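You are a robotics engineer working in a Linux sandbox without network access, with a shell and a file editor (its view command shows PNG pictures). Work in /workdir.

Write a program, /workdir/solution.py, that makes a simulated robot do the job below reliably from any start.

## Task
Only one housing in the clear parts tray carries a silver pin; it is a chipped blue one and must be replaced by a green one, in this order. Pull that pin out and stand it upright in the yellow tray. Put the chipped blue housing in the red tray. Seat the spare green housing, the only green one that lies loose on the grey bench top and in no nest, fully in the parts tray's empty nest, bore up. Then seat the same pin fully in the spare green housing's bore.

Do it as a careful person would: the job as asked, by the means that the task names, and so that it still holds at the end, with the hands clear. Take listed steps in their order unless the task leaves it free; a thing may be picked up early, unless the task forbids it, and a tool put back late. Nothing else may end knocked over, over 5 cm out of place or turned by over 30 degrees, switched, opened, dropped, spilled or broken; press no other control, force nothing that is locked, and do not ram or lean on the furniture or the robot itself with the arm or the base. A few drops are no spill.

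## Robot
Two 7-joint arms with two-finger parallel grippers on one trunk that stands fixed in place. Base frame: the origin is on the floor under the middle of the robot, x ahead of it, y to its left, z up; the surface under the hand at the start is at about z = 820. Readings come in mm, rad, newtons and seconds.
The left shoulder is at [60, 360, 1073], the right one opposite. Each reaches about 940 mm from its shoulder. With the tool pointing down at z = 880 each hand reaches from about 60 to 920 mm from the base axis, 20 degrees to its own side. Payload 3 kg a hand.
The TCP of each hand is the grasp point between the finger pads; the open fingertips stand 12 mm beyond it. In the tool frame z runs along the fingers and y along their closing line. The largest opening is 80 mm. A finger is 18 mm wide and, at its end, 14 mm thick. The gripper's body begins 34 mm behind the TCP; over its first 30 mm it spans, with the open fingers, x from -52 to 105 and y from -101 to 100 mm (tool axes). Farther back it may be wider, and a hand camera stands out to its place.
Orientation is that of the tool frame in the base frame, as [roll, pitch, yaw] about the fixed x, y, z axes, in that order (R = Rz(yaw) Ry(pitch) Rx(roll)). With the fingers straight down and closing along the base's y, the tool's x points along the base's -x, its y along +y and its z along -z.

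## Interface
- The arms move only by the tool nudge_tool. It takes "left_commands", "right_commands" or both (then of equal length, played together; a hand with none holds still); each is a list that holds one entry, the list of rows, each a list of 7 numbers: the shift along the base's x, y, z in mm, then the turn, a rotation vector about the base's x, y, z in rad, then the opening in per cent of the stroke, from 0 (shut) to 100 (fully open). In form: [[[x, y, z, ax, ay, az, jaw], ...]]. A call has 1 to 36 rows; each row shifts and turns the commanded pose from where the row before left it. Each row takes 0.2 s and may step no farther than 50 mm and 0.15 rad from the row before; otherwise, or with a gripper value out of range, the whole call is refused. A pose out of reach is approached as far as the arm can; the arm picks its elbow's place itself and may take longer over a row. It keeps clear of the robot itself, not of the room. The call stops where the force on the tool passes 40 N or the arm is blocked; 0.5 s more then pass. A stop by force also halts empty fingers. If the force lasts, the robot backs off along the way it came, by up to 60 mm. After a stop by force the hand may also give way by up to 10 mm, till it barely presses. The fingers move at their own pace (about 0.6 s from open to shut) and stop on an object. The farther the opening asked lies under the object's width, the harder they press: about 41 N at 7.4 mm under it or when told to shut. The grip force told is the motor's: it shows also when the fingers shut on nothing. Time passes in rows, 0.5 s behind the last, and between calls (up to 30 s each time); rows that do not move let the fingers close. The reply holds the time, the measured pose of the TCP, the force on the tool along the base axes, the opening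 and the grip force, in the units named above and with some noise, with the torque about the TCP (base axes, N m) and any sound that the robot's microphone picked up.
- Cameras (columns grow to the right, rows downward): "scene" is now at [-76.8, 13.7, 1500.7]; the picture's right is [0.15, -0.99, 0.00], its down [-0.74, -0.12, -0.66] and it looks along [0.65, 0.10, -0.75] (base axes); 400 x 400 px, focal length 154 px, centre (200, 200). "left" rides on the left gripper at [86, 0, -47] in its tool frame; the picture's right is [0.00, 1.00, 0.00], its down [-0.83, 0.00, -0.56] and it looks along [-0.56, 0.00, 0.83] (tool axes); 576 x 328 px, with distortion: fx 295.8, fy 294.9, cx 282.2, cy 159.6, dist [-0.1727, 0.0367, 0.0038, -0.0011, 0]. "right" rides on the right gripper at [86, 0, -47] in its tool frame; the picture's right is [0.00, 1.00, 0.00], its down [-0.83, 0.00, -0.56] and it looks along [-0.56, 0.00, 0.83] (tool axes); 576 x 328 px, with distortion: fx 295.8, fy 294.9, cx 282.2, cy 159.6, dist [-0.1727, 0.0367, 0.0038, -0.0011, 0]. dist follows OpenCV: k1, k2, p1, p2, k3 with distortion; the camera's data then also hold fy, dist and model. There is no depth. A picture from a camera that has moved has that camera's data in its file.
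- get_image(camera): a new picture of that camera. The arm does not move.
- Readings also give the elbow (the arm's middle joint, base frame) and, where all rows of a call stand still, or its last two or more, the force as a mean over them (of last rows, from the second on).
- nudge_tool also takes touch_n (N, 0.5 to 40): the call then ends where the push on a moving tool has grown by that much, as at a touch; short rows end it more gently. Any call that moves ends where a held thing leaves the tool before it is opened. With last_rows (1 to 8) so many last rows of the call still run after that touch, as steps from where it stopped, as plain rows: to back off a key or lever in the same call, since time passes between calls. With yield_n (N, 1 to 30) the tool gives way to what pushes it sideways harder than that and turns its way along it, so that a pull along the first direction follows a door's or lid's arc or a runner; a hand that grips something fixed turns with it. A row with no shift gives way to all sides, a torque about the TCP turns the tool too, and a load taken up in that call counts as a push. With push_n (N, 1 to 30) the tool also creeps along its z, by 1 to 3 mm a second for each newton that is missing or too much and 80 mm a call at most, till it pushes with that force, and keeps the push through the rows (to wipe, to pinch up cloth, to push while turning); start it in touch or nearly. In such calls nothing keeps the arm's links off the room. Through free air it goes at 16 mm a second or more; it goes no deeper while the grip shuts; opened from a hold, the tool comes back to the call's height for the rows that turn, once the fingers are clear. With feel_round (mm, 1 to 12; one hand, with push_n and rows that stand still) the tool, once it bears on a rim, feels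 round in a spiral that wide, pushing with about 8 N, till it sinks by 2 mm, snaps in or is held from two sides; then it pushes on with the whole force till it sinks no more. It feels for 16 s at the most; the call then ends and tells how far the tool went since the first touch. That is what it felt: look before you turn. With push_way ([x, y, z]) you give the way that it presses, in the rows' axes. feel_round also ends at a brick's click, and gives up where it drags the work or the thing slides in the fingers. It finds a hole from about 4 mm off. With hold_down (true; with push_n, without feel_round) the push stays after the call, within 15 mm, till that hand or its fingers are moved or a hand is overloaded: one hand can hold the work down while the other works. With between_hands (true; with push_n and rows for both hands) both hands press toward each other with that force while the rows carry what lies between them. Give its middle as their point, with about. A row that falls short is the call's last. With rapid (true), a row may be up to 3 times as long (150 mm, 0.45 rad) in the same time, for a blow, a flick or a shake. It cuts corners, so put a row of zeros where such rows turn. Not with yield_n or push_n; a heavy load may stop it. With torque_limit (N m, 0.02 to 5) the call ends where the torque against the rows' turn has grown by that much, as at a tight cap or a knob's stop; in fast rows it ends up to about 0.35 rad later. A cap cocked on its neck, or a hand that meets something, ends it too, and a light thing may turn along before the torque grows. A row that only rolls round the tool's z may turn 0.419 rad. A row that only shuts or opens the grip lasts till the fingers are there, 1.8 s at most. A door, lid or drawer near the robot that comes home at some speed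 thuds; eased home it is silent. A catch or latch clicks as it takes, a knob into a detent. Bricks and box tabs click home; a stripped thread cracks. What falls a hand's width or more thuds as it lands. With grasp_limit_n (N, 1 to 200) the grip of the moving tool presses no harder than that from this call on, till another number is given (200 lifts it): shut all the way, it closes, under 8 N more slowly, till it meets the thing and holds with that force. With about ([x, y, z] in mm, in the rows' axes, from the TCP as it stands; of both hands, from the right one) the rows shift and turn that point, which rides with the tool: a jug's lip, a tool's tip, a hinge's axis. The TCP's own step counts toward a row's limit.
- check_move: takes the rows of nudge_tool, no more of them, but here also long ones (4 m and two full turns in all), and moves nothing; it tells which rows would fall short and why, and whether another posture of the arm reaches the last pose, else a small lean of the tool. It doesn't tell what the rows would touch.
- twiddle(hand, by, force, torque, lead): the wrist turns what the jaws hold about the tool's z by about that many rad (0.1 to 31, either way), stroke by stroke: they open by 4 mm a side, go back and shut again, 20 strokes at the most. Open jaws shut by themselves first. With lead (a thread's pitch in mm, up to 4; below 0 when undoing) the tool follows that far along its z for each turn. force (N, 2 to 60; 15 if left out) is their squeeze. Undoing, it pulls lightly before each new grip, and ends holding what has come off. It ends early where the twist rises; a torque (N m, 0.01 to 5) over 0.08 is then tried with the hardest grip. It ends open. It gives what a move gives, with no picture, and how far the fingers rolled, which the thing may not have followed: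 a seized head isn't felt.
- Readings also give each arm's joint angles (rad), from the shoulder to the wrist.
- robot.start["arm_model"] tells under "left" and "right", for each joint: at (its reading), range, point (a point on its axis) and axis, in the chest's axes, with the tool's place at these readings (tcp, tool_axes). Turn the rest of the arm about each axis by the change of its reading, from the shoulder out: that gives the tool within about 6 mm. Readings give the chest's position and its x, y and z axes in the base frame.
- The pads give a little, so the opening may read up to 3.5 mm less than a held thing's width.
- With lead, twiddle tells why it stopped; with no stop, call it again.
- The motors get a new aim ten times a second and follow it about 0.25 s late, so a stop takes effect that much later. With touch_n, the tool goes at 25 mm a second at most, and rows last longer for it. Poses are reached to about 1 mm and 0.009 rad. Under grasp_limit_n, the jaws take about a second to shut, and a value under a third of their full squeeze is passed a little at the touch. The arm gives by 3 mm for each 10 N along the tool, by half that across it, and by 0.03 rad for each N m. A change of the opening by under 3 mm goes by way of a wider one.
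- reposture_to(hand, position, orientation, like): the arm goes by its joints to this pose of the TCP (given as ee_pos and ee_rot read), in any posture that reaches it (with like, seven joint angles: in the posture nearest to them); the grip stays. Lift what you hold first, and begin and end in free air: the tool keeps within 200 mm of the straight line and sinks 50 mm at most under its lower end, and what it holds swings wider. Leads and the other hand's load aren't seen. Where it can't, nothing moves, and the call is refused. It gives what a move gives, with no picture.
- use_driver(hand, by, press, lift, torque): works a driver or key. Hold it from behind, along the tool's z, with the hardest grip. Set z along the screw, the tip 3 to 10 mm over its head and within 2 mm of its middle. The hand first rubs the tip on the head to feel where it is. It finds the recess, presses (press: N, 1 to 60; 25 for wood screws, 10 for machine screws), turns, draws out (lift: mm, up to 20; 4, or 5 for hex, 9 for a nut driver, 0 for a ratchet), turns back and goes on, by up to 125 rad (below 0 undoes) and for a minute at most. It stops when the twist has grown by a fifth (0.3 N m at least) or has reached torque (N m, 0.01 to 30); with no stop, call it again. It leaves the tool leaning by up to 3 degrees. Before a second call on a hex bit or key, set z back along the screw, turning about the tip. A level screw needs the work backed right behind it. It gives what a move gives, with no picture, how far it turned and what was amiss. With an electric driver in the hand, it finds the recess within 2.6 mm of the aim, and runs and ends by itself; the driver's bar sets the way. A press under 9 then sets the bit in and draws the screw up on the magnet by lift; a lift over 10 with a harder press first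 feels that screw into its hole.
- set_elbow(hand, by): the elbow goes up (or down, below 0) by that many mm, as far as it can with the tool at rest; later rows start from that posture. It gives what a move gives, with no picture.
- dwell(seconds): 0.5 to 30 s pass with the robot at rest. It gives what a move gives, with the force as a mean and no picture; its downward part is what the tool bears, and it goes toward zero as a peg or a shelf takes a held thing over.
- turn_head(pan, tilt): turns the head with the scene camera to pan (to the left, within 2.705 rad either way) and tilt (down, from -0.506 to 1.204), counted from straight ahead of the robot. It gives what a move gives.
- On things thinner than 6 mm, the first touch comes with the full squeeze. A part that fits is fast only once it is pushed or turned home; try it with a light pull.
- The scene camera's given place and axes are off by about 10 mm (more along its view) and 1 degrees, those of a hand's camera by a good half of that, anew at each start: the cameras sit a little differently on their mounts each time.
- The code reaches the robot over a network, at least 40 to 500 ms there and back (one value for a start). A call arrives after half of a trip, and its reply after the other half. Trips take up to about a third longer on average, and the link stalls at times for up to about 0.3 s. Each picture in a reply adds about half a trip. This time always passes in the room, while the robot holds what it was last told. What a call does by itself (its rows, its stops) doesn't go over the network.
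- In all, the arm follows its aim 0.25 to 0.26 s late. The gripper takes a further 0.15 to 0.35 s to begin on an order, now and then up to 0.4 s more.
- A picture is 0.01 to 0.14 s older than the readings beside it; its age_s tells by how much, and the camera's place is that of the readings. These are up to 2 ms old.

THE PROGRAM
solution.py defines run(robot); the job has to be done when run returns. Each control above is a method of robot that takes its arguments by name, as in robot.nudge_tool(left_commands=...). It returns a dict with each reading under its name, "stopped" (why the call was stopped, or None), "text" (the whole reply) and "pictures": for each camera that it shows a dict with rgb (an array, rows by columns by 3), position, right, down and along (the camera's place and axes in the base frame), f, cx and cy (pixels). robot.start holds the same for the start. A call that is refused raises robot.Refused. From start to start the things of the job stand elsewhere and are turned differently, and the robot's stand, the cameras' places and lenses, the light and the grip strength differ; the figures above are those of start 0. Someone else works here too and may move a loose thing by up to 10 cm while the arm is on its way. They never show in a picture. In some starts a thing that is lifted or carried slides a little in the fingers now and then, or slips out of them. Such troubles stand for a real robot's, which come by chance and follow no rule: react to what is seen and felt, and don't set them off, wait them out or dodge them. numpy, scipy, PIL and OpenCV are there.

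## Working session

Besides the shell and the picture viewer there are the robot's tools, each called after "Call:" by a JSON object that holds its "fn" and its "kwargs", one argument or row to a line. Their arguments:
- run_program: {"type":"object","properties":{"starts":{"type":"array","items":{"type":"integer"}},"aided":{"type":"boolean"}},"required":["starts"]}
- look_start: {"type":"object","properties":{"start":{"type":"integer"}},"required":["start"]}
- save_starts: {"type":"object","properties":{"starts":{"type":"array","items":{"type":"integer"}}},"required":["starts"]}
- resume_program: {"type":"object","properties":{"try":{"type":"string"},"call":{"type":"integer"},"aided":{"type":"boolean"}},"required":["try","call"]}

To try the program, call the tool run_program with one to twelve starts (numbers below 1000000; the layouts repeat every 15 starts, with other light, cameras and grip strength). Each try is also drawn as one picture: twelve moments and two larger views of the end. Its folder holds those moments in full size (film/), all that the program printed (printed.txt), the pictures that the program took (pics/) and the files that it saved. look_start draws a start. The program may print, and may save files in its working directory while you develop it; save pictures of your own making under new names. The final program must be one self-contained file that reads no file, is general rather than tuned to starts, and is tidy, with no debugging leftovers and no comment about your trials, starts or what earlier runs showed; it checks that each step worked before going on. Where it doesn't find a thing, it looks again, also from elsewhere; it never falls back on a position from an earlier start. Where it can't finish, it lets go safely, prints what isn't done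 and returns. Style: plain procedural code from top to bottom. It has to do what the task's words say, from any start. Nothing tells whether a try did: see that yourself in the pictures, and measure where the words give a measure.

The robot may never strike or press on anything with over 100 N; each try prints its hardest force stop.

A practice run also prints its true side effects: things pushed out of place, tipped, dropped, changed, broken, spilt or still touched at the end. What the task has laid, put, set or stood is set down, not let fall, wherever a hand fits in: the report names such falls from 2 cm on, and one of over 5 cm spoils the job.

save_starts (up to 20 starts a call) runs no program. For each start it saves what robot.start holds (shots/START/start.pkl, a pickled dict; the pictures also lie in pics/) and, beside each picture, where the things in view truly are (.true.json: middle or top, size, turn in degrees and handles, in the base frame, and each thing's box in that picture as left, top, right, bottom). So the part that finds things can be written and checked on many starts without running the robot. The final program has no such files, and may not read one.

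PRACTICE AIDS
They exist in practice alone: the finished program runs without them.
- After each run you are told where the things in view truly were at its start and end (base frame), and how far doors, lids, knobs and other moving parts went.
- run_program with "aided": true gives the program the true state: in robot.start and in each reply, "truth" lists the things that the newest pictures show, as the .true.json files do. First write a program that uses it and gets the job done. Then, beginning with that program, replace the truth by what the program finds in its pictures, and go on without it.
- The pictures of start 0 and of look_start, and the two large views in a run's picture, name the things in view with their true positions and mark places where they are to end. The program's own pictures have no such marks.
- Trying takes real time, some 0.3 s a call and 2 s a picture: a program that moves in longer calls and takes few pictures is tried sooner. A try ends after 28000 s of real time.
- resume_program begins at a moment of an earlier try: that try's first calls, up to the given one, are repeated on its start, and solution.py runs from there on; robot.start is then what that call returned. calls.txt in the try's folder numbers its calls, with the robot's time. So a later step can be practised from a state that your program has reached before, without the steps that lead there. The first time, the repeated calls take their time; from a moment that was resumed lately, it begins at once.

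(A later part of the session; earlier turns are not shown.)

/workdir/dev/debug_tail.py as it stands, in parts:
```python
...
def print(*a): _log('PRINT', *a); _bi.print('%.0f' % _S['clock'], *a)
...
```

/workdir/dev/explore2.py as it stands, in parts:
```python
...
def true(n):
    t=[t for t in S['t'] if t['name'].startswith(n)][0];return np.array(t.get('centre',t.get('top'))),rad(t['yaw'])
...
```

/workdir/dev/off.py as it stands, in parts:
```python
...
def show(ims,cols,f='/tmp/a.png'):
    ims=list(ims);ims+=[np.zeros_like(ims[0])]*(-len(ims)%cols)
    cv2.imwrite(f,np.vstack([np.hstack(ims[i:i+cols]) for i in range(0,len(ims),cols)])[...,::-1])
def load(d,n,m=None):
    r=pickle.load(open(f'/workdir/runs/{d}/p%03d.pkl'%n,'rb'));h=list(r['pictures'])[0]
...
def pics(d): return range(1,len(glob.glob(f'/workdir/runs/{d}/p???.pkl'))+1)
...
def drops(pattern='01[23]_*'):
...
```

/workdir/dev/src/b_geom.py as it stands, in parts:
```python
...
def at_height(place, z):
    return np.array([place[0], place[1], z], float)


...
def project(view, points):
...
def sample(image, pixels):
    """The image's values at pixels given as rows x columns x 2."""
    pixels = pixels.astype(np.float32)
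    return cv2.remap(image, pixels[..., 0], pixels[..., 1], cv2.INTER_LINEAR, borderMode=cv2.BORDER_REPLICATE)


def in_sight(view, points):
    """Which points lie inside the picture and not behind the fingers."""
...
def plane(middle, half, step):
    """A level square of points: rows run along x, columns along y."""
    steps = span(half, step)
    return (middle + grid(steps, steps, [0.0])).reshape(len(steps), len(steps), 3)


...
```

```bash
cd /workdir/dev; cat src/d_move.py src/e_find.py
```

```text
# ---------------------------------------------------------------- moving a hand

def hand_rot(heading, lean):
    """The tool's orientation with the fingers leaning toward the heading, and the camera on that side."""
    return turn(UP * heading) @ turn([0.0, -lean, 0.0]) @ np.diag([1.0, -1.0, -1.0])


def reading(job, name):
    return job["reply"][job["hand"] + "_" + name]


def arm(job):
    return job["arms"][job["hand"]]


def hand_pose(job):
    """The tool's orientation, place, heading and lean as measured."""
    rot = Rotation.from_euler("xyz", reading(job, "ee_rot")).as_matrix()
    heading = nearest_angle(np.arctan2(rot[0, 1], -rot[1, 1]), arm(job)["heading"])
    return rot, reading(job, "ee_pos") + arm(job)["offset"], heading, np.arctan2(rot[2, 0], -rot[2, 2])


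def shoulder(job):
    return SHOULDER * (1, SIDE[job["hand"]], 1)


def radial(job, place):
    """The heading from the shoulder to the place."""
    return float(np.arctan2(*(place - shoulder(job))[1::-1]))


def rows_to(job, waypoints, step, angle=0.125):
    """Rows that take the tool straight through waypoints given as (place, heading, lean)."""
    rot, *last = hand_pose(job)
    rows = []
    for point in waypoints:
        shift, swing, nod = [new - old for new, old in zip(point, last)]
        count = int(max(np.linalg.norm(shift) / step, np.hypot(swing, nod) / angle)) + 1
        for k in range(1, count + 1):
            new = hand_rot(last[1] + swing * k / count, last[2] + nod * k / count)
            rows.append([*shift / count, *Rotation.from_matrix(new @ rot.T).as_rotvec(), arm(job)["jaw"]])
            rot = new
        last = point
    return np.array(rows).tolist()


def still(job, count):
    return [[0.0] * 6 + [arm(job)["jaw"]]] * count


def play(job, rows, **options):
    """Play rows on the working hand. Returns whether they ended at a touch; any other stop is an error."""
    for first in range(0, len(rows), 36):
        commands = {job["hand"] + "_commands": [rows[first:first + 36]]}
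        job["reply"] = job["robot"].nudge_tool(**commands, **options)
        arm(job)["heading"] += sum(row[5] for row in rows[first:first + 36]) / 2
        arm(job)["heading"] = hand_pose(job)[2]
        stopped = job["reply"]["stopped"]
        if job["held"] and reading(job, "gripper_width") < 10:
            part, job["held"] = job["held"], None
            part.update(pose=None, last_seen=hand_pose(job)[1])
            raise RuntimeError(f"the {part['name']} slipped out of the fingers")
        if stopped and ("as much as was asked" in stopped or "feel_round" in options):
            return True
        if stopped:
            raise RuntimeError(stopped)
    return False


def move(job, place, heading=None, lean=None, step=30.0, **options):
    _, _, old_heading, old_lean = hand_pose(job)
    point = (place, old_heading if heading is None else heading, old_lean if lean is None else lean)
    return play(job, rows_to(job, [point], step), **options)


def settle(job, place, heading, lean, within=0.5):
    """Go to a pose close by, and make up for what the arm misses it by."""
    for _ in range(4):
        move(job, place, heading, lean, step=15.0)
        if apart(hand_pose(job)[1], place) < within:
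            break
    if np.linalg.norm(hand_pose(job)[1] - place) > 4:
        raise RuntimeError("the hand does not reach its place")


def set_jaw(job, opening):
    """Open the fingers to so many mm, or shut them."""
    arm(job)["jaw"] = float(np.clip(opening / 0.8, 0, 100))
    play(job, still(job, 2))


def hub(job, z):
    """The free place in front of the nest, where the hand can turn all the way round."""
    return at_height(job["station"] + (-360, -60, 0), z)


def route(job, place, heading, lean):
    """Waypoints over everything on the bench. Wide turns, and ways into or out of the station, go by the hub."""
    _, start, old_heading, old_lean = hand_pose(job)
    z = CARRY_Z + GRIP_HEIGHT[job["held"]["kind"]] if job["held"] else TRAVEL_Z
    points = [(at_height(start, z), old_heading, old_lean)] if start[2] < z - 3 else []
    if job["station"] is not None:
        via = hub(job, max(z, (start[2] + place[2]) / 2))
        if abs(heading - old_heading) > 2.0:
            points += [(via, old_heading, old_lean), (via, heading, lean)]
        elif (start[0] > via[0] + 15) != (place[0] > via[0] + 15):
            points.append((via, heading, lean) if place[0] > start[0] else (via, old_heading, old_lean))
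    if place[2] < z - 3:
        points.append((at_height(place, z), heading, lean))
    return points + [(place, heading, lean)]


def travel(job, place, heading, lean=LEAN):
    step = 30.0 if job["held"] else 45.0
    if apart(place, shoulder(job)) > 700 and np.abs(reading(job, "joint angles")[:5:2]).max() > 1.8:
        play(job, rows_to(job, route(job, hub(job, 1080.0), heading, lean), step))
        job["reply"] = job["robot"].reposture_to(hand=job["hand"], position=reading(job, "ee_pos"),
                                                 orientation=reading(job, "ee_rot"), like=ELBOW_UP)
    play(job, rows_to(job, route(job, place, heading, lean), step) + still(job, 4))


def in_reach(job, waypoints):
    rows = rows_to(job, waypoints, 150.0, 0.4)
    return "every row is in reach" in job["robot"].check_move(**{job["hand"] + "_commands": [rows]})["text"]


def park(job):
    """Take the working hand to its side, out of the head camera's sight of the bench."""
    side = SIDE[job["hand"]]
    if apart(hand_pose(job)[1], PARK * (1, side, 1)) > 20:
        travel(job, PARK * (1, side, 1), side * np.pi / 3, 0.0)


def use_hand(job, hand):
    if hand != job["hand"]:
        park(job)
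        job["hand"] = hand


def look(job):
    """A view from the working hand's camera. It also ties the tool's readings to that camera."""
    picture = job["robot"].get_image(camera=job["hand"])["pictures"][job["hand"]]
    view = make_view(picture, arm(job)["mount"], reading(job, "gripper_width"), arm(job)["camera_at"])
    arm(job)["offset"] = view["tool"][1] - reading(job, "ee_pos")
    return view


def look_down_on(job, place, heading, height=110.0):
    travel(job, place + UP * height - 45 * outward(heading), heading)
    return look(job)


def look_from_above(job, place, height):
    """A wide view of a place. Near the shoulder the hand stays farther out and looks back."""
    heading, beyond = radial(job, place), max(0.0, 540 - apart(place, shoulder(job)))
    lean = LEAN - min(np.arctan2(beyond, height + 80), 0.6)
    travel(job, place + UP * height + (0.6 * beyond - 45) * outward(heading), heading, lean)
    return look(job)


def look_over_bench(job):
    """A view from the head camera."""
    park(job)
    return make_view(job["robot"].get_image(camera="scene")["pictures"]["scene"], np.zeros(6))


# ---------------------------------------------------------------- finding things

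ALL_YAWS = np.radians(np.arange(0, 180, 15))


def neighbours(spot, spots):
    return sum(20 < apart(spot, other) < 135 for other in spots)


def blue_candidates(scene):
    """Blue housings in the parts tray, those among green ones first."""
    middle = np.array([800.0, 0.0, BENCH_Z + NEST_ABOVE_BENCH + 10])
    greens, blues = colour_spots(scene, "green", middle, 540.0, 0.12), colour_spots(scene, "blue", middle, 540.0, 0.04)
    nested = [spot for spot in blues if neighbours(spot, greens + blues) > 1]
    return sorted(nested, key=lambda spot: neighbours(spot, blues) - neighbours(spot, greens))


def inspect(job, spot):
    """Look at a blue housing from close by. If it carries a pin, measure it, the pin and their nest."""
    use_hand(job, "left" if spot[1] > -20 else "right")
    job["station"], level = spot, BENCH_Z + NEST_ABOVE_BENCH
    views = [look_from_above(job, at_height(spot, level) - 20 * outward(radial(job, spot)), 180.0)]
    calibrate(views)
    spots = colour_spots(views[0], "blue", spot, 110.0, 0.2)
    if not spots:
        return False
    place = at_height(min(spots, key=lambda other: apart(other, spot)), level)
    place = fit_standing(views, "seated pin", place, 16.0)[0][1]
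    heading = radial(job, place)
    views.append(look_down_on(job, place, heading))
    travel(job, place + UP * 78, heading)
    views.append(look(job))
    greens = [fit_standing(views[:1], "green", at_height(other, level), 10.0, ALL_YAWS)
              for other in colour_spots(views[0], "green", place + UP * 10, 120.0)]
    level, _ = calibrate(views, [pose for pose, quality in greens if quality > 0.4])
    pin, pin_quality = fit_standing(views, "seated pin", at_height(place, level), 6.0)
    nest, nest_quality = fit_standing(views[1:], "nest", pin[1], 4.0, ALL_YAWS)
    if pin_quality < 0.65 or nest_quality < 0.45:
        return False
    job["nest"], job["station"] = nest, nest[1]
    job["pin"].update(pose=pin, last_seen=pin[1])
    job["blue"].update(pose=nest, last_seen=nest[1])
    return True


def find_pinned_housing(job):
    for hand in ("right", "left"):
        use_hand(job, hand)
    job["robot"].turn_head(pan=job["pan"], tilt=0.8)
    job["pan"] = 0.2 - job["pan"]
    job["scene"] = look_over_bench(job)
    if not any(inspect(job, spot) for spot in blue_candidates(job["scene"])[:3]):
        raise RuntimeError("no blue housing with a pin in it was found")


def find_tray(job, colour):
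    """Bring the hand over the tray and return the middle of its floor."""
    bench = np.array([480.0, 0.0, BENCH_Z])
    tray = job["trays"].get(colour) or tray_in_view(job["scene"], colour, bench, 560.0)
    for _ in range(5):
        if tray is None:
            job["scene"] = look_over_bench(job)
            tray = tray_in_view(job["scene"], colour, bench, 560.0)
            continue
        aimed, heading = tray[0], tray_heading(job, tray)
        view = look_down_on(job, aimed, heading, 150.0)
        tray = job["trays"][colour] = tray_in_view(view, colour, aimed, 240.0)
        if tray and apart(tray[0], aimed) < 45 and abs(tray_heading(job, tray) - heading) < 0.2:
            return tray[0]
    raise RuntimeError(f"the {colour} tray was not found")


def tray_heading(job, tray):
    """A heading at which the ends of the gripper's body stay over the tray, not over what stands beside it."""
    across = nearest_angle(tray[1] + np.pi / 2, radial(job, tray[0]) - 0.2, np.pi)
    return across + np.clip(radial(job, tray[0]) - across, -0.7, 0.7)


def in_nest(job, place):
    return apart(place, job["nest"][1]) < 8


def looks_like(job, part, place):
    in_bore = in_nest(job, place) and place[2] < job["nest"][1][2] + HEIGHT["green"] - 3
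    return "seated pin" if part["kind"] == "pin" and in_bore else part["kind"]


def find_on_bench(job, part):
    """Look for a loose housing round where it was last seen, else where the head camera shows its colour."""
    front = np.array([job["nest"][1][0] - 500, 0.0, BENCH_Z + 10])
    for fresh in (False, True):
        if fresh:
            job["scene"] = look_over_bench(job)
        spots = [spot for spot in colour_spots(job["scene"], part["kind"], front, 420.0, 0.1)
                 if spot[0] < front[0] + 330 and spot[0] > 200 and spot[1] < job["nest"][1][1] + 380]
        for spot in spots[:2]:
            view = look_from_above(job, at_height(spot, BENCH_Z), 190.0)
            for other in colour_spots(view, part["kind"], spot, 150.0):
                pose, quality = fit_standing([view], part["kind"], at_height(other, BENCH_Z), 10.0, ALL_YAWS)
                if quality > 0.35:
                    return pose
    raise RuntimeError(f"the {part['name']} was not found")


def locate(job, part):
    """Find a part whose place is not known."""
    if part["kind"] == "green" and part["last_seen"] is None:
        part["pose"] = find_on_bench(job, part)
    else:
        job["scene"] = look_over_bench(job)
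        raise RuntimeError(f"the {part['name']} was not found")
```

```bash
cd /workdir/dev; cat src/f_job.py; cat debug_tail.py h_collect.py off.py /tmp/pinspots.py
```

```text
# ---------------------------------------------------------------- handling parts

def grasp_heading(job, part):
    """A heading to take the part with; the spare must then fit the nest with the hand reaching outward."""
    rot, place = part["pose"]
    straight = radial(job, place)
    if part["kind"] != "green":
        tray = job["trays"].get("yellow")
        return tray_heading(job, tray) if tray and apart(tray[0], place) < 100 else straight
    fitting = radial(job, job["nest"][1]) + yaw_of(rot) - yaw_of(job["nest"][0])
    side = SIDE[job["hand"]]
    best = nearest_angle(fitting, straight + side * 1.1 * (not in_nest(job, place)), np.pi)
    options = [best + side * turned + slack for slack in (0.0, 0.2, -0.2) for turned in (0.0, np.pi)]
    for heading in sorted(options, key=lambda option: apart(place - 100 * outward(option), shoulder(job)) < 330):
        if in_reach(job, route(job, place + UP * GRIP_HEIGHT["green"], heading, LEAN)):
            return heading
    raise RuntimeError(f"the {part['name']} is out of reach")


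def look_again(job, part, reach):
    """Refine a standing part's pose in a new view; its place is forgotten if it is no longer there."""
    rot, place = part["pose"]
    pose, quality = fit_standing([look(job)], looks_like(job, part, place), place, reach, [yaw_of(rot)])
    if quality < 0.35:
        part["pose"] = None
        raise RuntimeError(f"the {part['name']} is no longer where it was")
    part["pose"] = pose
    return pose[1] + UP * GRIP_HEIGHT[part["kind"]]


def pick(job, part):
    """Take the part from above, unless it is in the hand already."""
    if job["held"] is part:
        return
    if part["pose"] is None:
        locate(job, part)
    kind, heading = part["kind"], grasp_heading(job, part)
    arm(job)["jaw"] = (GRIP_WIDTH[kind] + 13) / 0.8
    travel(job, part["pose"][1] + UP * (GRIP_HEIGHT[kind] + 40), heading)
    grip = look_again(job, part, 10.0)
    settle(job, grip + UP * 26, heading, LEAN, 1.5)
    if move(job, grip + UP * 7, heading, LEAN, step=5.0, touch_n=6):
        raise RuntimeError(f"the hand met something on its way down to the {part['name']}")
    grip = look_again(job, part, 4.0)
    settle(job, grip + UP * 6, heading, LEAN, 0.8)
    move(job, grip, heading, LEAN, step=2.0, touch_n=3)
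    set_jaw(job, 0)
    if abs(reading(job, "gripper_width") - GRIP_WIDTH[kind]) > 2.5:
        set_jaw(job, GRIP_WIDTH[kind] + 26)
        raise RuntimeError(f"the fingers did not shut on the {part['name']}")
    tool = hand_pose(job)[:2]
    rot, foot = compose(invert(tool), part["pose"])
    part.update(grasp=(rot, foot * (1, 0, 1)), pose=None)
    job["held"] = part
    move(job, tool[1] + UP * 30, heading, LEAN, step=8.0)


def look_in_hand(job):
    """Measure how the held part sits in the fingers now, and return its pose in the base frame."""
    part, view = job["held"], look(job)
    kind, spread = looks_like(job, part, apply(view["tool"], part["grasp"][1])), [3, 1, 3, 0.015, 0.05, 0.05]
    grasp, quality = fit_pose([view], kind, part["grasp"], spread, held=True)
    if quality < 0.75 and kind != "seated pin":
        rot, foot = part["grasp"]
        shifts = grid(span(15.0, 1.5), [0.0], span(15.0, 1.5))
        nods = [turn([0.0, angle, 0.0]) for angle in span(0.21, 0.07)]
        guesses = [(nod @ rot @ turn(UP * yaw), nod @ foot)
                   for nod in nods for yaw in ([0.0] if kind == "pin" else span(0.6, 0.1))]
        scores = np.array([shift_scores(view, kind, compose(view["tool"], guess), shifts @ view["tool"][0].T)
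                           for guess in guesses])
        for g in np.argsort(-scores.max(1))[:3]:
            other = fit_pose([view], kind, (guesses[g][0], guesses[g][1] + shifts[scores[g].argmax()]), spread, True)
            if other[1] > quality + 0.03:
                grasp, quality = other
    if quality > 0.4:
        part["grasp"] = grasp
    return compose(view["tool"], part["grasp"])


def hand_for(job, place, yaw=None):
    """The hand's place, heading and lean that hold the part upright with its foot at the place."""
    rot, foot = job["held"]["grasp"]
    heading, lean = hand_pose(job)[2], np.arctan2(rot[0, 2], -rot[2, 2])
    if yaw is not None:
        heading = nearest_angle(yaw - yaw_of(hand_rot(0.0, lean) @ rot), heading, np.pi)
    return place - hand_rot(heading, lean) @ foot, heading, lean


def lower(job, place, rim=0.0, yaw=None):
    """Lower the held part till it stands at the place, passing a rim of that height. Returns its pose."""
    for _ in range(3):
        move(job, *hand_for(job, place + UP * (rim + 16), yaw), step=20.0)
        look_in_hand(job)
        if rim:
            settle(job, *hand_for(job, place + UP * (rim + 6), yaw), within=0.8)
            look_in_hand(job)
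            settle(job, *hand_for(job, place + UP * (rim + 2.5), yaw), within=0.4)
        touched = press_down(job, place)
        pose = look_in_hand(job)
        if rim and pose[1][2] > place[2] + 2.2:
            play(job, still(job, 2), push_n=10, push_way=[0, 0, -1], feel_round=4)
            touched = press_down(job, place)
            pose = look_in_hand(job)
        if touched and pose[1][2] < place[2] + (2.2 if rim else 4.0) and tilt_of(pose[0]) < 0.1:
            return pose
        move(job, hand_pose(job)[1] + UP * (rim + 10), step=8.0)
    raise RuntimeError(f"the {job['held']['name']} does not go all the way down")


def press_down(job, place):
    """Go straight down till the held part touches, at most a little below the place."""
    drop = compose(hand_pose(job)[:2], job["held"]["grasp"])[1][2] - place[2] + 7
    return play(job, [[0.0, 0.0, -2.5, 0.0, 0.0, 0.0, 0.0]] * max(int(drop / 2.5), 2), touch_n=4)


def let_go(job, pose):
    """Open the fingers, rise, and measure from two views how the part stands."""
    part, job["held"] = job["held"], None
    part["last_seen"] = pose[1]
    set_jaw(job, GRIP_WIDTH[part["kind"]] + 22)
    _, place, heading, lean = hand_pose(job)
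    move(job, place + UP * 40, heading, lean, step=12.0)
    views = [look(job), look_down_on(job, pose[1], heading)]
    kind = looks_like(job, part, pose[1])
    found, quality = fit_standing(views, kind, pose[1], 4.0, [yaw_of(pose[0])], 3.0, 1e-4 if "pin" in kind else 0.05)
    if quality < 0.35:
        raise RuntimeError(f"the {part['name']} does not stand where it was set down")
    part["pose"] = found
    return found


# ---------------------------------------------------------------- the job

def put_in_tray(job, part, colour):
    pick(job, part)
    floor = find_tray(job, colour)
    travel(job, *hand_for(job, floor + UP * 60))
    _, place = let_go(job, lower(job, floor))
    tray = job["trays"][colour]
    if apart(place, tray[0]) > 30 or abs(place[2] - floor[2]) > 5:
        raise RuntimeError(f"the {part['name']} does not stand on the floor of the {colour} tray")
    part["pose"] = (part["pose"][0], at_height(place, floor[2]))


def stand_pin_in_yellow_tray(job):
    put_in_tray(job, job["pin"], "yellow")


def put_blue_in_red_tray(job):
    put_in_tray(job, job["blue"], "red")


def look_at_nest(job, kind, pose):
    """Measure the nest, or the housing in it, past the part in the hand."""
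    view = look_down_on(job, pose[1], radial(job, pose[1]), 100.0)
    found, quality = fit_standing([view], kind, pose[1], 5.0, [yaw_of(pose[0])])
    if quality < 0.3:
        raise RuntimeError("the nest is not as it should be")
    return found


def seat_green_in_nest(job):
    pick(job, job["green"])
    nest = job["nest"] = look_at_nest(job, "nest", job["nest"])
    look_in_hand(job)
    rot, place = let_go(job, lower(job, nest[1], NEST_RIM, yaw_of(nest[0])))
    if apart(place, nest[1]) > 3.5 or place[2] > nest[1][2] + 2.2 or tilt_of(rot) > 0.055:
        raise RuntimeError("the spare does not lie flat in the nest")
    job["green"]["pose"] = (turn(UP * yaw_of(rot)), at_height(place, nest[1][2]))


def seat_pin_in_green(job):
    pick(job, job["pin"])
    bore = look_at_nest(job, "green", job["green"]["pose"])[1]
    look_in_hand(job)
    _, place = let_go(job, lower(job, bore, HEIGHT["green"]))
    if apart(place, bore) > 4 or place[2] > bore[2] + 3:
        raise RuntimeError("the pin is not all the way in the bore")


STEPS = [("finding the housing with the pin", find_pinned_housing),
         ("standing the pin in the yellow tray", stand_pin_in_yellow_tray),
         ("putting the chipped housing in the red tray", put_blue_in_red_tray),
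         ("seating the spare housing in the nest", seat_green_in_nest),
         ("seating the pin in the spare housing", seat_pin_in_green)]


def attempt(job, words, step, tries):
    for _ in range(tries):
        try:
            step(job)
            return True
        except (RuntimeError, job["robot"].Refused) as trouble:
            print(f"{words}: {trouble}")
    return False


def clear_hands(job):
    """Set down what is still held, and take the hand away from the work."""
    if job["held"]:
        place = np.array([job["nest"][1][0] - 500, job["nest"][1][1] - 150, BENCH_Z])
        travel(job, place + UP * 90, radial(job, place))
        move(job, place + UP * 16, step=3.0, touch_n=4)
        job["held"] = None
        set_jaw(job, 80)
    park(job)


def new_arm(start, hand):
    rot = Rotation.from_euler("xyz", start[hand + "_ee_rot"]).as_matrix()
    camera_at = (np.array(start["pictures"][hand]["position"]) - start[hand + "_ee_pos"]) @ rot
    return {"camera_at": camera_at, "mount": np.zeros(6), "offset": np.zeros(3),
            "heading": SIDE[hand] * np.pi, "jaw": 100.0}


def run(robot):
    job = {"robot": robot, "reply": robot.start, "arms": {hand: new_arm(robot.start, hand) for hand in SIDE},
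           "hand": "right", "held": None, "nest": None, "station": None, "trays": {}, "pan": 0.0}
    for kind, name in (("pin", "pin"), ("blue", "chipped housing"), ("green", "spare housing")):
        job[kind] = {"kind": kind, "name": name, "pose": None, "last_seen": None}
    left = list(STEPS)
    while left and attempt(job, *left[0], ATTEMPTS):
        left.pop(0)
    attempt(job, "clearing the hands", clear_hands, 3)
    print("Not done: " + "; ".join(words for words, _ in left) if left else "The job is done.")


# ---- dev only
import pickle as _pk, sys as _sys, traceback as _tb, builtins as _bi
np.set_printoptions(precision=1, suppress=True, linewidth=200)
_LOG = open('log.txt', 'w', buffering=1)
_S = {'n': 0, 'call': 0, 'truth': None, 'clock': 0}
def _log(*a): _LOG.write(' '.join(map(str, a)) + '\n')
def print(*a): _log('PRINT', *a); _bi.print('%.0f' % _S['clock'], *a)
def _who():
    return '>'.join(f.name for f in _tb.extract_stack()[:-2] if f.name in globals() and not f.name.startswith('_') and f.name not in ('run', 'attempt', 'play', 'look', 'put_in_tray'))[-44:]
def _things():
    return ' '.join('%s%s y%s t%s' % (t['name'][:5], [round(x) for x in t['centre']], t['yaw'], t['tilt']) for t in _S['truth'] or [] if t['name'][:5] in ('short', 'chipp', 'spare'))
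class _Robot:
    def __init__(s, r): s.r = r; s.start = r.start; s.Refused = r.Refused
    def __getattr__(s, name):
        def call(**kw):
            _S['call'] += 1
            r = getattr(s.r, name)(**kw); job = _S.get('job')
            if r.get('truth'): _S['truth'] = r['truth']
            _S['clock'] = r.get('clock', _S['clock'])
            if name == 'get_image':
                _S['n'] += 1; h = job['hand']
                _pk.dump(dict(pictures=r['pictures'], truth=r.get('truth'), last={k: v for k, v in job['reply'].items() if k not in ('pictures', 'truth', 'arm_model')}, mount=job['arms'][h]['mount'].copy(), camera_at=job['arms'][h]['camera_at'], nest=job['nest'], trays=dict(job['trays']), who=_who()), open('p%03d.pkl' % _S['n'], 'wb'))
                _log('#%d   PIC %d' % (_S['call'], _S['n']), _who(), _things() if r.get('truth') else '')
            elif name == 'nudge_tool':
                h = job['hand']; rows = np.array(kw[h + '_commands'][0]); e = r[h + '_ee_rot']
                _log('#%d %.1f' % (_S['call'], r['clock']), _who(), h[0], len(rows), np.array(r[h + '_ee_pos']), 'miss', np.array(r[h + '_ee_pos']) - job['reply'][h + '_ee_pos'] - rows[:, :3].sum(0), 'h%.1f l%.1f' % (np.degrees(e[2]), -np.degrees(e[1])), 'F', r[h + '_contact_force'], 'w', r[h + '_gripper_width'], 'q', np.array(r[h + '_joint angles']), (r['stopped'] or '')[:110].replace('the force on the tool changed by as much as was asked', 'TOUCH')[15:60], [l for l in r['text'].split('\n') if not l.startswith(('left', 'right', 'chest', 'head', 'clock', 'stop'))] or '')
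            else:
                _log('#%d' % _S['call'], name, r['text'][:160] if name == 'check_move' else '')
            return r
        return call
def _wrap(name):
    f = globals()[name]
    def g(*a, **k):
        r = f(*a, **k)
        if name == 'fit_pose':
            p = compose(a[0][0]['tool'], r[0]) if k.get('held') or len(a) > 4 else r[0]
            _log('        fit', a[1], 'x%d' % len(a[0]), p[1], 'yaw %.1f tilt %.1f q %.2f' % (np.degrees(yaw_of(p[0])), np.degrees(tilt_of(p[0])), r[1]), r[0][1] if k.get('held') else '')
        elif name == 'calibrate': _log('        cal z %.1f q %.2f' % r, a[0][0]['mount'][:3], a[0][0]['mount'][3:] * 1e3)
        else: _log('       ', name, [x for x in a if isinstance(x, str)], str(r).replace('array', '')[:300])
        return r
    globals()[name] = g
for _n in ('fit_pose', 'calibrate', 'tray_in_view', 'blue_candidates'): _wrap(_n)
_attempt = attempt
def attempt(job, *a):
    _S['job'] = job
    return _attempt(job, *a)
_run = run
def run(robot):
    try: _run(_Robot(robot))
    except Exception as e: _log(_tb.format_exc()); _bi.print('CRASH', repr(e)[:150])

# ---- dev harness: drop things and photograph them
def _truth(name):
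    return [t for t in _S['truth'] or [] if t['name'].startswith(name)]
def _collect(job):
    rng = np.random.default_rng(int(abs(job['robot'].start['left_ee_pos'][0] * 1000)))
    Ny = job['nest'][1][1]
    y = tray_in_view(job['scene'], 'yellow', np.array([480., 0, 820]), 560.)[0]
    spots = {'yellow': y, 'white': np.array([590, Ny - 124, 0]), 'bench': np.array([360, Ny - 230, 0]), 'parts': np.array([810, Ny - 50, 0]), 'gap': np.array([700, Ny - 50, 0])}
    for kind, name, where in (('pin', 'short', ['yellow', 'yellow', 'white', 'bench', 'bench', 'parts']), ('blue', 'chipp', ['white', 'bench', 'parts', 'gap']), ('green', 'spare', ['bench', 'bench', 'yellow', 'white'])):
        part = job[kind]
        try:
            pick(job, part)
            w = where[rng.integers(len(where))]
            p = at_height(spots[w] + rng.uniform(-35, 35, 3), CARRY_Z + GRIP_HEIGHT[kind])
            h = radial(job, p)
            travel(job, p + UP * 15 * (kind != 'pin'), h)
            if w in ('bench', 'white', 'yellow'): move(job, p + UP * 25, h, rng.uniform(-0.35, 0.1))
            job['held'] = None; arm(job)['jaw'] = 100.
            play(job, [[-4., 0, 0, 0, 0, 0, 100.]] * 4 + still(job, 6))
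            look_from_above(job, at_height(p, 830), 230.)
            t = _truth(name)
            if not t:
                look_over_bench(job); t = _truth(name)
            _log('DROP', kind, w, t)
            c = np.array(t[0]['centre'], float)
            look_from_above(job, at_height(c, c[2] - 12), 150.)
            look_down_on(job, at_height(c, c[2] - 12), radial(job, c) + SIDE[job['hand']] * (0.8 if c[0] < 700 else 0), 110.)
        except (RuntimeError, IndexError) as e:
            print(kind, repr(e))
            job['held'] = None
STEPS = STEPS[:1] + [('collect', _collect)]
import glob,pickle,time,os,sys
import numpy as np
np.set_printoptions(precision=2,suppress=True,linewidth=190)
for _f in sorted(glob.glob('/workdir/dev/src/*.py')): exec(open(_f).read())
def load_old(d,n,m):
    r=pickle.load(open(glob.glob(f'/workdir/runs/{d}/p??_{n}.pkl')[0],'rb'));h=list(r['pictures'])[0]
    v=make_view(r['pictures'][h],m,r['last'][h+'_gripper_width']);v['raw']=r['pictures'][h]['rgb'];v['truth']=r.get('truth');return v
def tru(v,n):
    t=[t for t in v['truth'] if t['name'].startswith(n)][0]
    c=np.array(t.get('centre',t.get('top')),float)
    if 'foot_top_z' in t:c[2]=t['foot_top_z'][0]
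    return c,np.radians(t['yaw']),t.get('tilt')
def draw(v,parts,k=3,box=None):
    im=cv2.resize(v['raw'],None,fx=k,fy=k,interpolation=cv2.INTER_CUBIC);P=[]
    for kind,pose in parts:
        pts,_=outline(v,kind,pose)
        if len(pts)==0:continue
        uv=project(v,apply(pose,pts));P.append(uv)
        for p in uv:cv2.circle(im,tuple(np.round(p*k+(k-1)/2).astype(int)),1,(255,0,0),-1)
    if box:
        c=np.vstack(P).mean(0) if P else np.array([288,164.]);x=int(np.clip(c[0]-box/2,0,576-box))*k;y=int(np.clip(c[1]-box/2,0,328-box))*k;im=im[y:y+box*k,x:x+box*k]
    return im
def show(ims,cols,f='/tmp/a.png'):
    ims=list(ims);ims+=[np.zeros_like(ims[0])]*(-len(ims)%cols)
    cv2.imwrite(f,np.vstack([np.hstack(ims[i:i+cols]) for i in range(0,len(ims),cols)])[...,::-1])
def load(d,n,m=None):
    r=pickle.load(open(f'/workdir/runs/{d}/p%03d.pkl'%n,'rb'));h=list(r['pictures'])[0]
    v=make_view(r['pictures'][h],np.zeros(6)) if h=='scene' else make_view(r['pictures'][h],r['mount'] if m is None else m,r['last'][h+'_gripper_width'],r.get('camera_at',np.array([85.9,0,-47.5])))
    v['nest_pose']=r.get('nest');v['trays']=r.get('trays');v['raw']=r['pictures'][h]['rgb'];v['truth']=r.get('truth');v['who']=r['who'];v['last']=r['last'];return v
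def pics(d): return range(1,len(glob.glob(f'/workdir/runs/{d}/p???.pkl'))+1)
import re
def drops(pattern='01[23]_*'):
    out=[]
    for d in sorted(glob.glob('/workdir/runs/'+pattern)):
        d=d.split('/')[-1];L=open(f'/workdir/runs/{d}/log.txt').read().split('\n')
        for k,l in enumerate(L):
            if l.startswith('DROP'):
                kind=l.split()[1];t=eval(l[l.index('['):])[0]
                num=lambda ls:[int(re.search(r'PIC (\d+)',x).group(1)) for x in ls if 'PIC' in x and 'over_bench' not in x]
                out.append((d,kind,t,num(L[:k])[-1:]+num(L[k:])[:2]))
    return out
exec(open('off.py').read())
def ground(p): 
    return np.where(p[...,0]>720,890.,822.)
def lying_pin_spots(view, middle, level, half=180.0):
    step=1.5
    points=plane(at_height(middle,level+PIN_RADIUS),half,step)
    image=np.log(sample(view['rgb'],project(view,points))+25)
    image=cv2.GaussianBlur(image,(0,0),0.7)
    seen=in_sight(view,points.reshape(-1,3)).reshape(points.shape[:2])
    gx,gy=[cv2.Sobel(image,-1,*o)/8 for o in ((0,1),(1,0))]
    offsets=plane(np.zeros(3),33.0,step)
    best,yaws=np.zeros(seen.shape),np.zeros(seen.shape)
    for yaw in np.radians(np.arange(0,180,7.5)):
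        along=np.linalg.norm(gx*np.cos(yaw)+gy*np.sin(yaw),axis=2);across=np.linalg.norm(gy*np.cos(yaw)-gx*np.sin(yaw),axis=2)
        ends,flanks=[np.float32(seen*np.maximum(a-b,0)/(a+b+0.04)) for a,b in ((along,across),(across,along))]
        u,v,_=np.moveaxis(offsets@turn(UP*yaw),-1,0)
        def mean(image,k): return cv2.filter2D(image,-1,np.float32(k/k.sum()))
        ends_,flanks_=[cv2.dilate(i,np.ones((3,3))) for i in (ends,flanks)]
        parts=[mean(ends_,(abs(u-s*24.5)<1)&(abs(v)<9)) for s in (1,-1)]+[mean(flanks_,(abs(v-s*12.5)<1)&(abs(u)<20)) for s in (1,-1)]
        parts.append(mean(flanks-ends,(abs(u)<19)&(abs(v)<10)))
        score=np.prod(np.maximum(parts,0),0)**.2
        yaws[score>best]=yaw;best=np.maximum(best,score)
    out=[]
    for _ in range(5):
        i=np.unravel_index(best.argmax(),best.shape);out.append((best[i],points[i],yaws[i]));best[np.linalg.norm(points-points[i],axis=2)<20]=0
    return out
```

```bash
cd /workdir/dev; cp /tmp/pinspots.py pinspots_proto.py; ls ../runs | tr '\n' ' '; cat > /tmp/t1.py <<'E'
exec(open('off.py').read())
for d,kind,t,nums in drops():
    v=load(d,nums[0]); N=v['nest_pose'][1]
    print(d,kind,np.round(np.array(t['centre'])-N*(1,1,0)),t['yaw'],t['tilt'],nums)
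v=load(d,1)
print([ (t['name'],t.get('centre'),t.get('size')) for t in v['truth']], v['truth'][0])
E
python3 /tmp/t1.py
```

```text
002_start2 003_start2 004_start2 005_start0 005_start10 005_start11 005_start3 005_start5 005_start9 006_start9 007_start0 007_start11 007_start3 007_start9 008_start0 008_start10 008_start11 008_start3 008_start9 009_start9 010_start0 010_start1 010_start12 010_start13 010_start14 010_start2 010_start3 010_start4 010_start5 010_start6 010_start7 010_start8 011_start15 011_start16 011_start18 011_start20 011_start22 011_start24 011_start25 011_start26 011_start27 011_start29 012_start22 013_start15 013_start16 013_start18 013_start20 013_start24 013_start26 013_start29 012_start22 pin [-260.   35.  848.] -93.0 0 [7, 8, 9]
012_start22 blue [-60. -25. 910.] -100.0 23 [12, 13, 14]
012_start22 green [-323. -107.  834.] -35.0 0 [18, 19, 20]
013_start15 pin [-55. -52. 903.] -155.0 90 [7, 8, 9]
013_start15 blue [-561. -232.  831.] -40.0 0 [12, 13, 14]
013_start15 green [-503. -225.  833.] 57.0 5 [18, 19, 20]
013_start16 pin [-210.  -26.  837.] 173.0 90 [7, 8, 9]
013_start16 blue [-580. -175.  831.] -39.0 0 [12, 13, 14]
013_start16 green [-308.   32.  834.] 84.0 0 [18, 19, 20]
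013_start18 pin [-59.  70. 893.] -71.0 90 [17, 18, 19]
013_start18 blue [-54. -64. 903.] -98.0 3 [22, 23, 24]
013_start18 green [-296. -129.  834.] 64.0 0 [28, 29, 30]
013_start20 pin [-68. -52. 903.] 72.0 88 [7, 8, 9]
013_start20 blue [-38. -21. 912.] -101.0 24 [12, 13, 14]
013_start20 green [-432.   90.  846.] 81.0 103 [18, 19, 20]
013_start24 pin [-271.   24.  837.] -121.0 90 [7, 8, 9]
013_start24 blue [-197.  -82.  866.] -101.0 0 [12, 13, 14]
013_start24 green [-518. -251.  830.] -137.0 0 [18, 19, 20]
013_start29 pin [-225.  -10.  837.] -178.0 90 [7, 8, 9]
013_start29 blue [-555. -204.  831.] -135.0 0 [12, 13, 14]
013_start29 green [-503. -196.  833.] 66.0 8 [18, 19, 20]
[('short aluminium pin', [871.0, 79.0, 911.0], [25.0, 25.0, 48.0]), ('hold tray', None, [103.0, 168.0]), ('chipped bearing housing', [871.0, 79.0, 898.0], [58.0, 48.0, 23.0]), ('reject tray', [590.0, -185.0, 837.0], [125.0, 190.0, 35.0]), ('spare bearing housing', [316.0, 27.0, 830.0], [58.0, 48.0, 20.0]), ('middle left green nest', None, [62.0, 52.0]), ('bore', None, [27.0, 27.0]), ('camera data plug', [540.0, -533.0, 877.0], [16.0, 40.0, 29.0]), ('laptop power plug', [540.0, -447.0, 865.0], [36.0, 40.0, 43.0]), ('camera switch', [555.0, 375.0, 880.0], None), ('beacon switch', [555.0, 322.0, 880.0], None), ('aluminium pin', [585.0, -351.0, 853.0], [25.0, 25.0, 57.0]), ('aluminium pin', [533.0, -299.0, 853.0], [25.0, 25.0, 57.0]), ('recipe dial', [555.0, 267.0, 880.0], None), ('pin block', [585.0, -325.0, 832.0], [160.0, 105.0, 24.0]), ('laptop', [719.0, -767.0, 973.0], [380.0, 258.0, 23.0])] {'name': 'short aluminium pin', 'centre': [871.0, 79.0, 911.0], 'size': [25.0, 25.0, 48.0], 'yaw': -90.0, 'tilt': 0, 'foot_top_z': [887.0, 935.0]}
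```

```bash
cd /workdir/dev; cat > /tmp/t1.py <<'E'
exec(open('off.py').read())
def ortho(v,mid,half,step=1.0):
    p=plane(mid,half,step); im=sample(v['raw'],project(v,p))*in_sight(v,p.reshape(-1,3)).reshape(p.shape[:2])[...,None]
    im=np.ascontiguousarray(im[::-1,::-1].astype(np.uint8))
    for k in range(-300,301,50):
        c=int((half-k)/step)
        cv2.line(im,(c,0),(c,6),(255,0,0));cv2.putText(im,str(k),(c-10,16),0,.35,(255,255,0))
        cv2.line(im,(0,c),(6,c),(255,0,0));cv2.putText(im,str(k),(8,c+3),0,.35,(255,255,0))
    return im
d='013_start15';N=load(d,7)['nest_pose'][1];m=load(d,7)['mount']
print(N)
ims=[ortho(load(d,7,m),at_height(N,891),320),ortho(load('013_start20',12),at_height(load('013_start20',12)['nest_pose'][1],891),320)]
show(ims,2)
E
python3 /tmp/t1.py
```

```text
[870.76 129.6  886.38]
```

View /tmp/a.png

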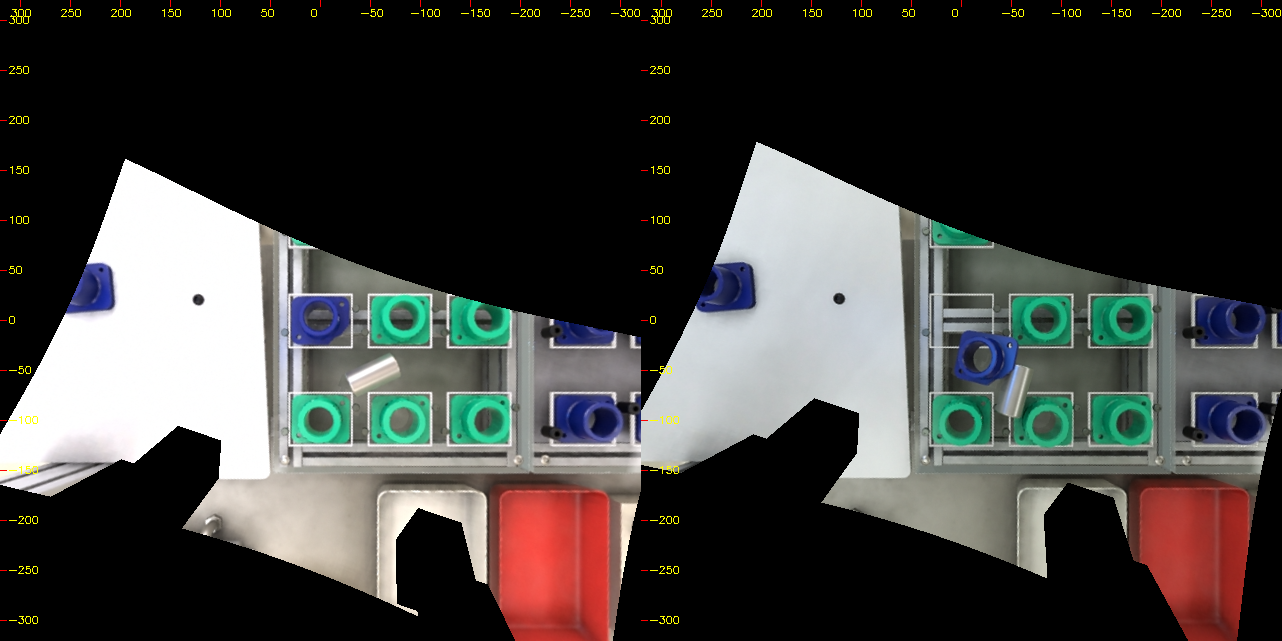

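```bash
cd /workdir/dev; cat > /tmp/t2.py <<'E'
exec(open('off.py').read())
d='013_start18'
for n in pics(d):
    v=load(d,n); print(n,v['who'][-30:],end=' | ')
v=load(d,1)
a=cv2.resize(v['raw'][110:290,60:340],None,fx=3.6,fy=3.6,interpolation=cv2.INTER_CUBIC)
ims=[cv2.resize(load(dd,n)['raw'],(504,287)) for dd,n in (('013_start16',7),('013_start24',12),('013_start29',12),('013_start18',28))]
b=np.vstack([np.hstack(ims[:2]),np.hstack(ims[2:])])
cv2.imwrite('/tmp/a.png',np.vstack([a,b])[...,::-1])
E
python3 /tmp/t2.py >/dev/null; python3 - <<'E'
import json,glob
seen={}
for f in glob.glob('/workdir/shots/*/pics/*scene*.true.json')[:15]:
    T=json.load(open(f)); T=T if isinstance(T,list) else T.get('things',T)
    N=[t for t in T if t['name'].startswith('chipp')][0]['centre']
    for t in T:
        c=t.get('centre',t.get('top'))
        if c: seen.setdefault(t['name'],set()).add((round(c[0]-N[0]),round(c[1]-N[1]),round(c[2]),t.get('yaw'),str(t.get('size'))))
for k,v in seen.items(): print(k,len(v),sorted(v,key=str)[:4])
E
```

```text
short aluminium pin 1 [(0, 0, 911, -90.0, '[25.0, 25.0, 48.0]')]
hold tray 6 [(-281, 16, 822, -90.0, '[103.0, 168.0]'), (-281, 16, 837, -90.0, '[125.0, 190.0, 35.0]'), (-418, 38, 823, -88.0, '[103.0, 168.0]'), (-471, 74, 822, -164.0, '[103.0, 168.0]')]
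chipped bearing housing 1 [(0, 0, 898, -90.0, '[58.0, 48.0, 23.0]')]
reject tray 2 [(-255, -268, 837, -88.0, '[125.0, 190.0, 35.0]'), (-281, -264, 837, -90.0, '[125.0, 190.0, 35.0]')]
spare bearing housing 15 [(-433, -156, 830, 84.0, '[58.0, 48.0, 20.0]'), (-449, -282, 830, 7.0, '[58.0, 48.0, 20.0]'), (-493, -34, 830, -67.0, '[58.0, 48.0, 20.0]'), (-497, 26, 830, -51.0, '[58.0, 48.0, 20.0]')]
middle left green nest 1 [(0, 0, 887, -90.0, '[62.0, 52.0]')]
bore 15 [(-433, -156, 820, 104.0, '[27.0, 27.0]'), (-449, -282, 820, 27.0, '[27.0, 27.0]'), (-493, -34, 820, -47.0, '[27.0, 27.0]'), (-497, 26, 820, -31.0, '[27.0, 27.0]')]
aluminium pin 3 [(-234, -378, 853, -90.0, '[25.0, 25.0, 57.0]'), (-286, -430, 853, -90.0, '[25.0, 25.0, 57.0]'), (-338, -378, 853, -90.0, '[25.0, 25.0, 57.0]')]
pin block 1 [(-286, -404, 832, 0.0, '[160.0, 105.0, 24.0]')]
laptop power plug 1 [(-331, -526, 865, 90.0, '[36.0, 40.0, 43.0]')]
bearing housing 7 [(-99, -160, 897, -90.0, '[58.0, 48.0, 20.0]'), (-99, -265, 898, -91.0, '[58.0, 48.0, 23.0]'), (-99, -347, 898, -90.0, '[58.0, 48.0, 23.0]'), (-99, -427, 898, -90.0, '[58.0, 48.0, 23.0]')]
camera data plug 1 [(-331, -612, 877, 90.0, '[16.0, 40.0, 29.0]')]
inspect button 1 [(-316, 133, 880, None, 'None')]
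recipe dial 1 [(-316, 188, 880, None, 'None')]
beacon switch 1 [(-316, 243, 880, None, 'None')]
camera switch 1 [(-316, 296, 880, None, 'None')]
pass tray 1 [(-281, -124, 837, -90.0, '[125.0, 190.0, 35.0]')]
```

View /tmp/a.png

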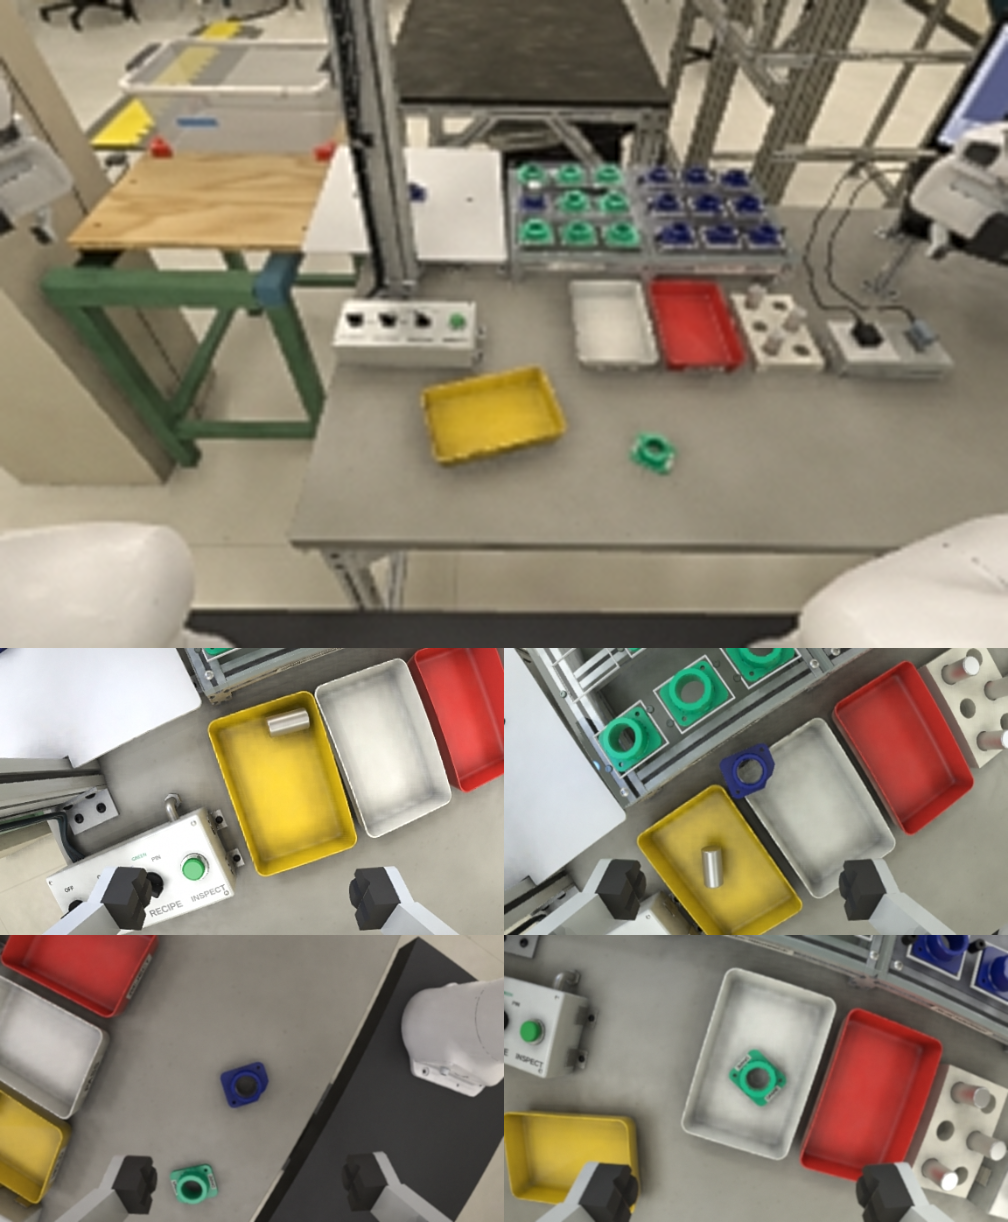

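```bash
cd /workdir/dev; cat kin.py; cat res.py lg.sh ed.py
```

```text
import numpy as np,pickle
from scipy.spatial.transform import Rotation as Rot
D=pickle.load(open('/workdir/shots/0/start.pkl','rb'))
CH=np.array([0,0,1073.])
def rv(a,t):
    K=np.array([[0,-a[2],a[1]],[a[2],0,-a[0]],[-a[1],a[0],0]]);return np.eye(3)+np.sin(t)*K+(1-np.cos(t))*K@K
def fk(h,q):
    m=D['arm_model'][h];R=np.eye(3);t=np.zeros(3);P=[];A=[]
    for i in range(7):
        a=np.array(m['axis'][i]);a=a/np.linalg.norm(a);p=np.array(m['point'][i])
        P.append(R@p+t+CH);A.append(R@a)
        Ri=rv(a,q[i]-m['at'][i]);t=t+R@(p-Ri@p);R=R@Ri
    return R@m['tcp']+t+CH,R@np.array(m['tool_axes']).T,np.array(P),np.array(A)
def ik(h,p,R,q0,n=150):
    m=D['arm_model'][h];lo,hi=np.array(m['range']).T;q=np.array(q0,float)
    for _ in range(n):
        t,Rt,P,A=fk(h,q);e=np.r_[(p-t)/300,Rot.from_matrix(R@Rt.T).as_rotvec()]
        if np.abs(e).max()<1e-4:break
        J=np.vstack([np.cross(A,t-P).T/300,A.T])
        dq=J.T@np.linalg.solve(J@J.T+1e-3*np.eye(6),e);dq*=min(1,.2/np.abs(dq).max())
        q=np.clip(q+dq,lo,hi)
    return q,np.abs(e).max()<2e-3
def tool(psi,th):
    "camera side towards heading psi, fingers leaning th towards it"
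    u=np.array([np.cos(psi),np.sin(psi),0]);z=np.array([0,0,1.])
    Z=np.sin(th)*u-np.cos(th)*z;X=np.cos(th)*u+np.sin(th)*z
    return np.column_stack([X,np.cross(Z,X),Z])
if __name__=='__main__':
    np.set_printoptions(precision=2,suppress=True,linewidth=150)
    for h,y in (('left',179),('left',129),('left',79),('left',29),('left',-21),('right',-71),('right',-21)):
        sy=360 if h=='left' else -360
        rad=np.arctan2(y-sy,811)
        for th in (20,25,30,35):
            out=[]
            for d in (-30,-15,0,15,30):
                r=''
                for z in (910,980):
                    R=tool(rad+np.radians(d),np.radians(th));p=np.array([871,y,z])
                    q,ok=ik(h,p,R,[.2,.8,0,1.2,0,2,-2.9])
                    r+=('%.2f'%q[3] if ok else ' -- ')+'/'
                out.append(r)
            print(h,y,int(np.degrees(rad)),th,out)
    print(q)
import sys,glob,re
for d in sorted(glob.glob(f'/workdir/runs/{sys.argv[1]}_*'),key=lambda s:int(re.search(r'start(\d+)',s).group(1))):
    L=open(d+'/log.txt').read().split('\n')
    print(d.split('/')[-1],'pics',sum('PIC' in l for l in L),'feel',sum('first touch' in l for l in L),'repost',sum('reposture' in l for l in L),[l.split('short[')[1] for l in L if 'short[' in l][-1:])
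    for l in L:
        if l.startswith('PRINT') or 'Error' in l:print('    ',l[6:150])
#!/bin/sh
# lg.sh run pattern before after
grep -m1 -B${3:-0} -A${4:-30} -e "$2" /workdir/runs/$1/log.txt | sed -E 's/ chipp\[[^]]*\] y[-0-9.]* t[0-9]*//; s/ q \[[^]]*\]//; s/[a-z_]*>([a-z_]+>[a-z_]+) /\1 /;s/ +/ /g; s/; the commanded.*//' | cut -c1-${5:-170}
def rep(f,a,b):
    p='/workdir/dev/src/'+f;s=open(p).read();assert s.count(a)==1,(s.count(a),a);open(p,'w').write(s.replace(a,b))
def sub(f,a,b,new):
    p='/workdir/dev/src/'+f;s=open(p).read();i=s.index(a);j=s.index(b,i+1) if b else len(s);open(p,'w').write(s[:i]+new+s[j:])
```

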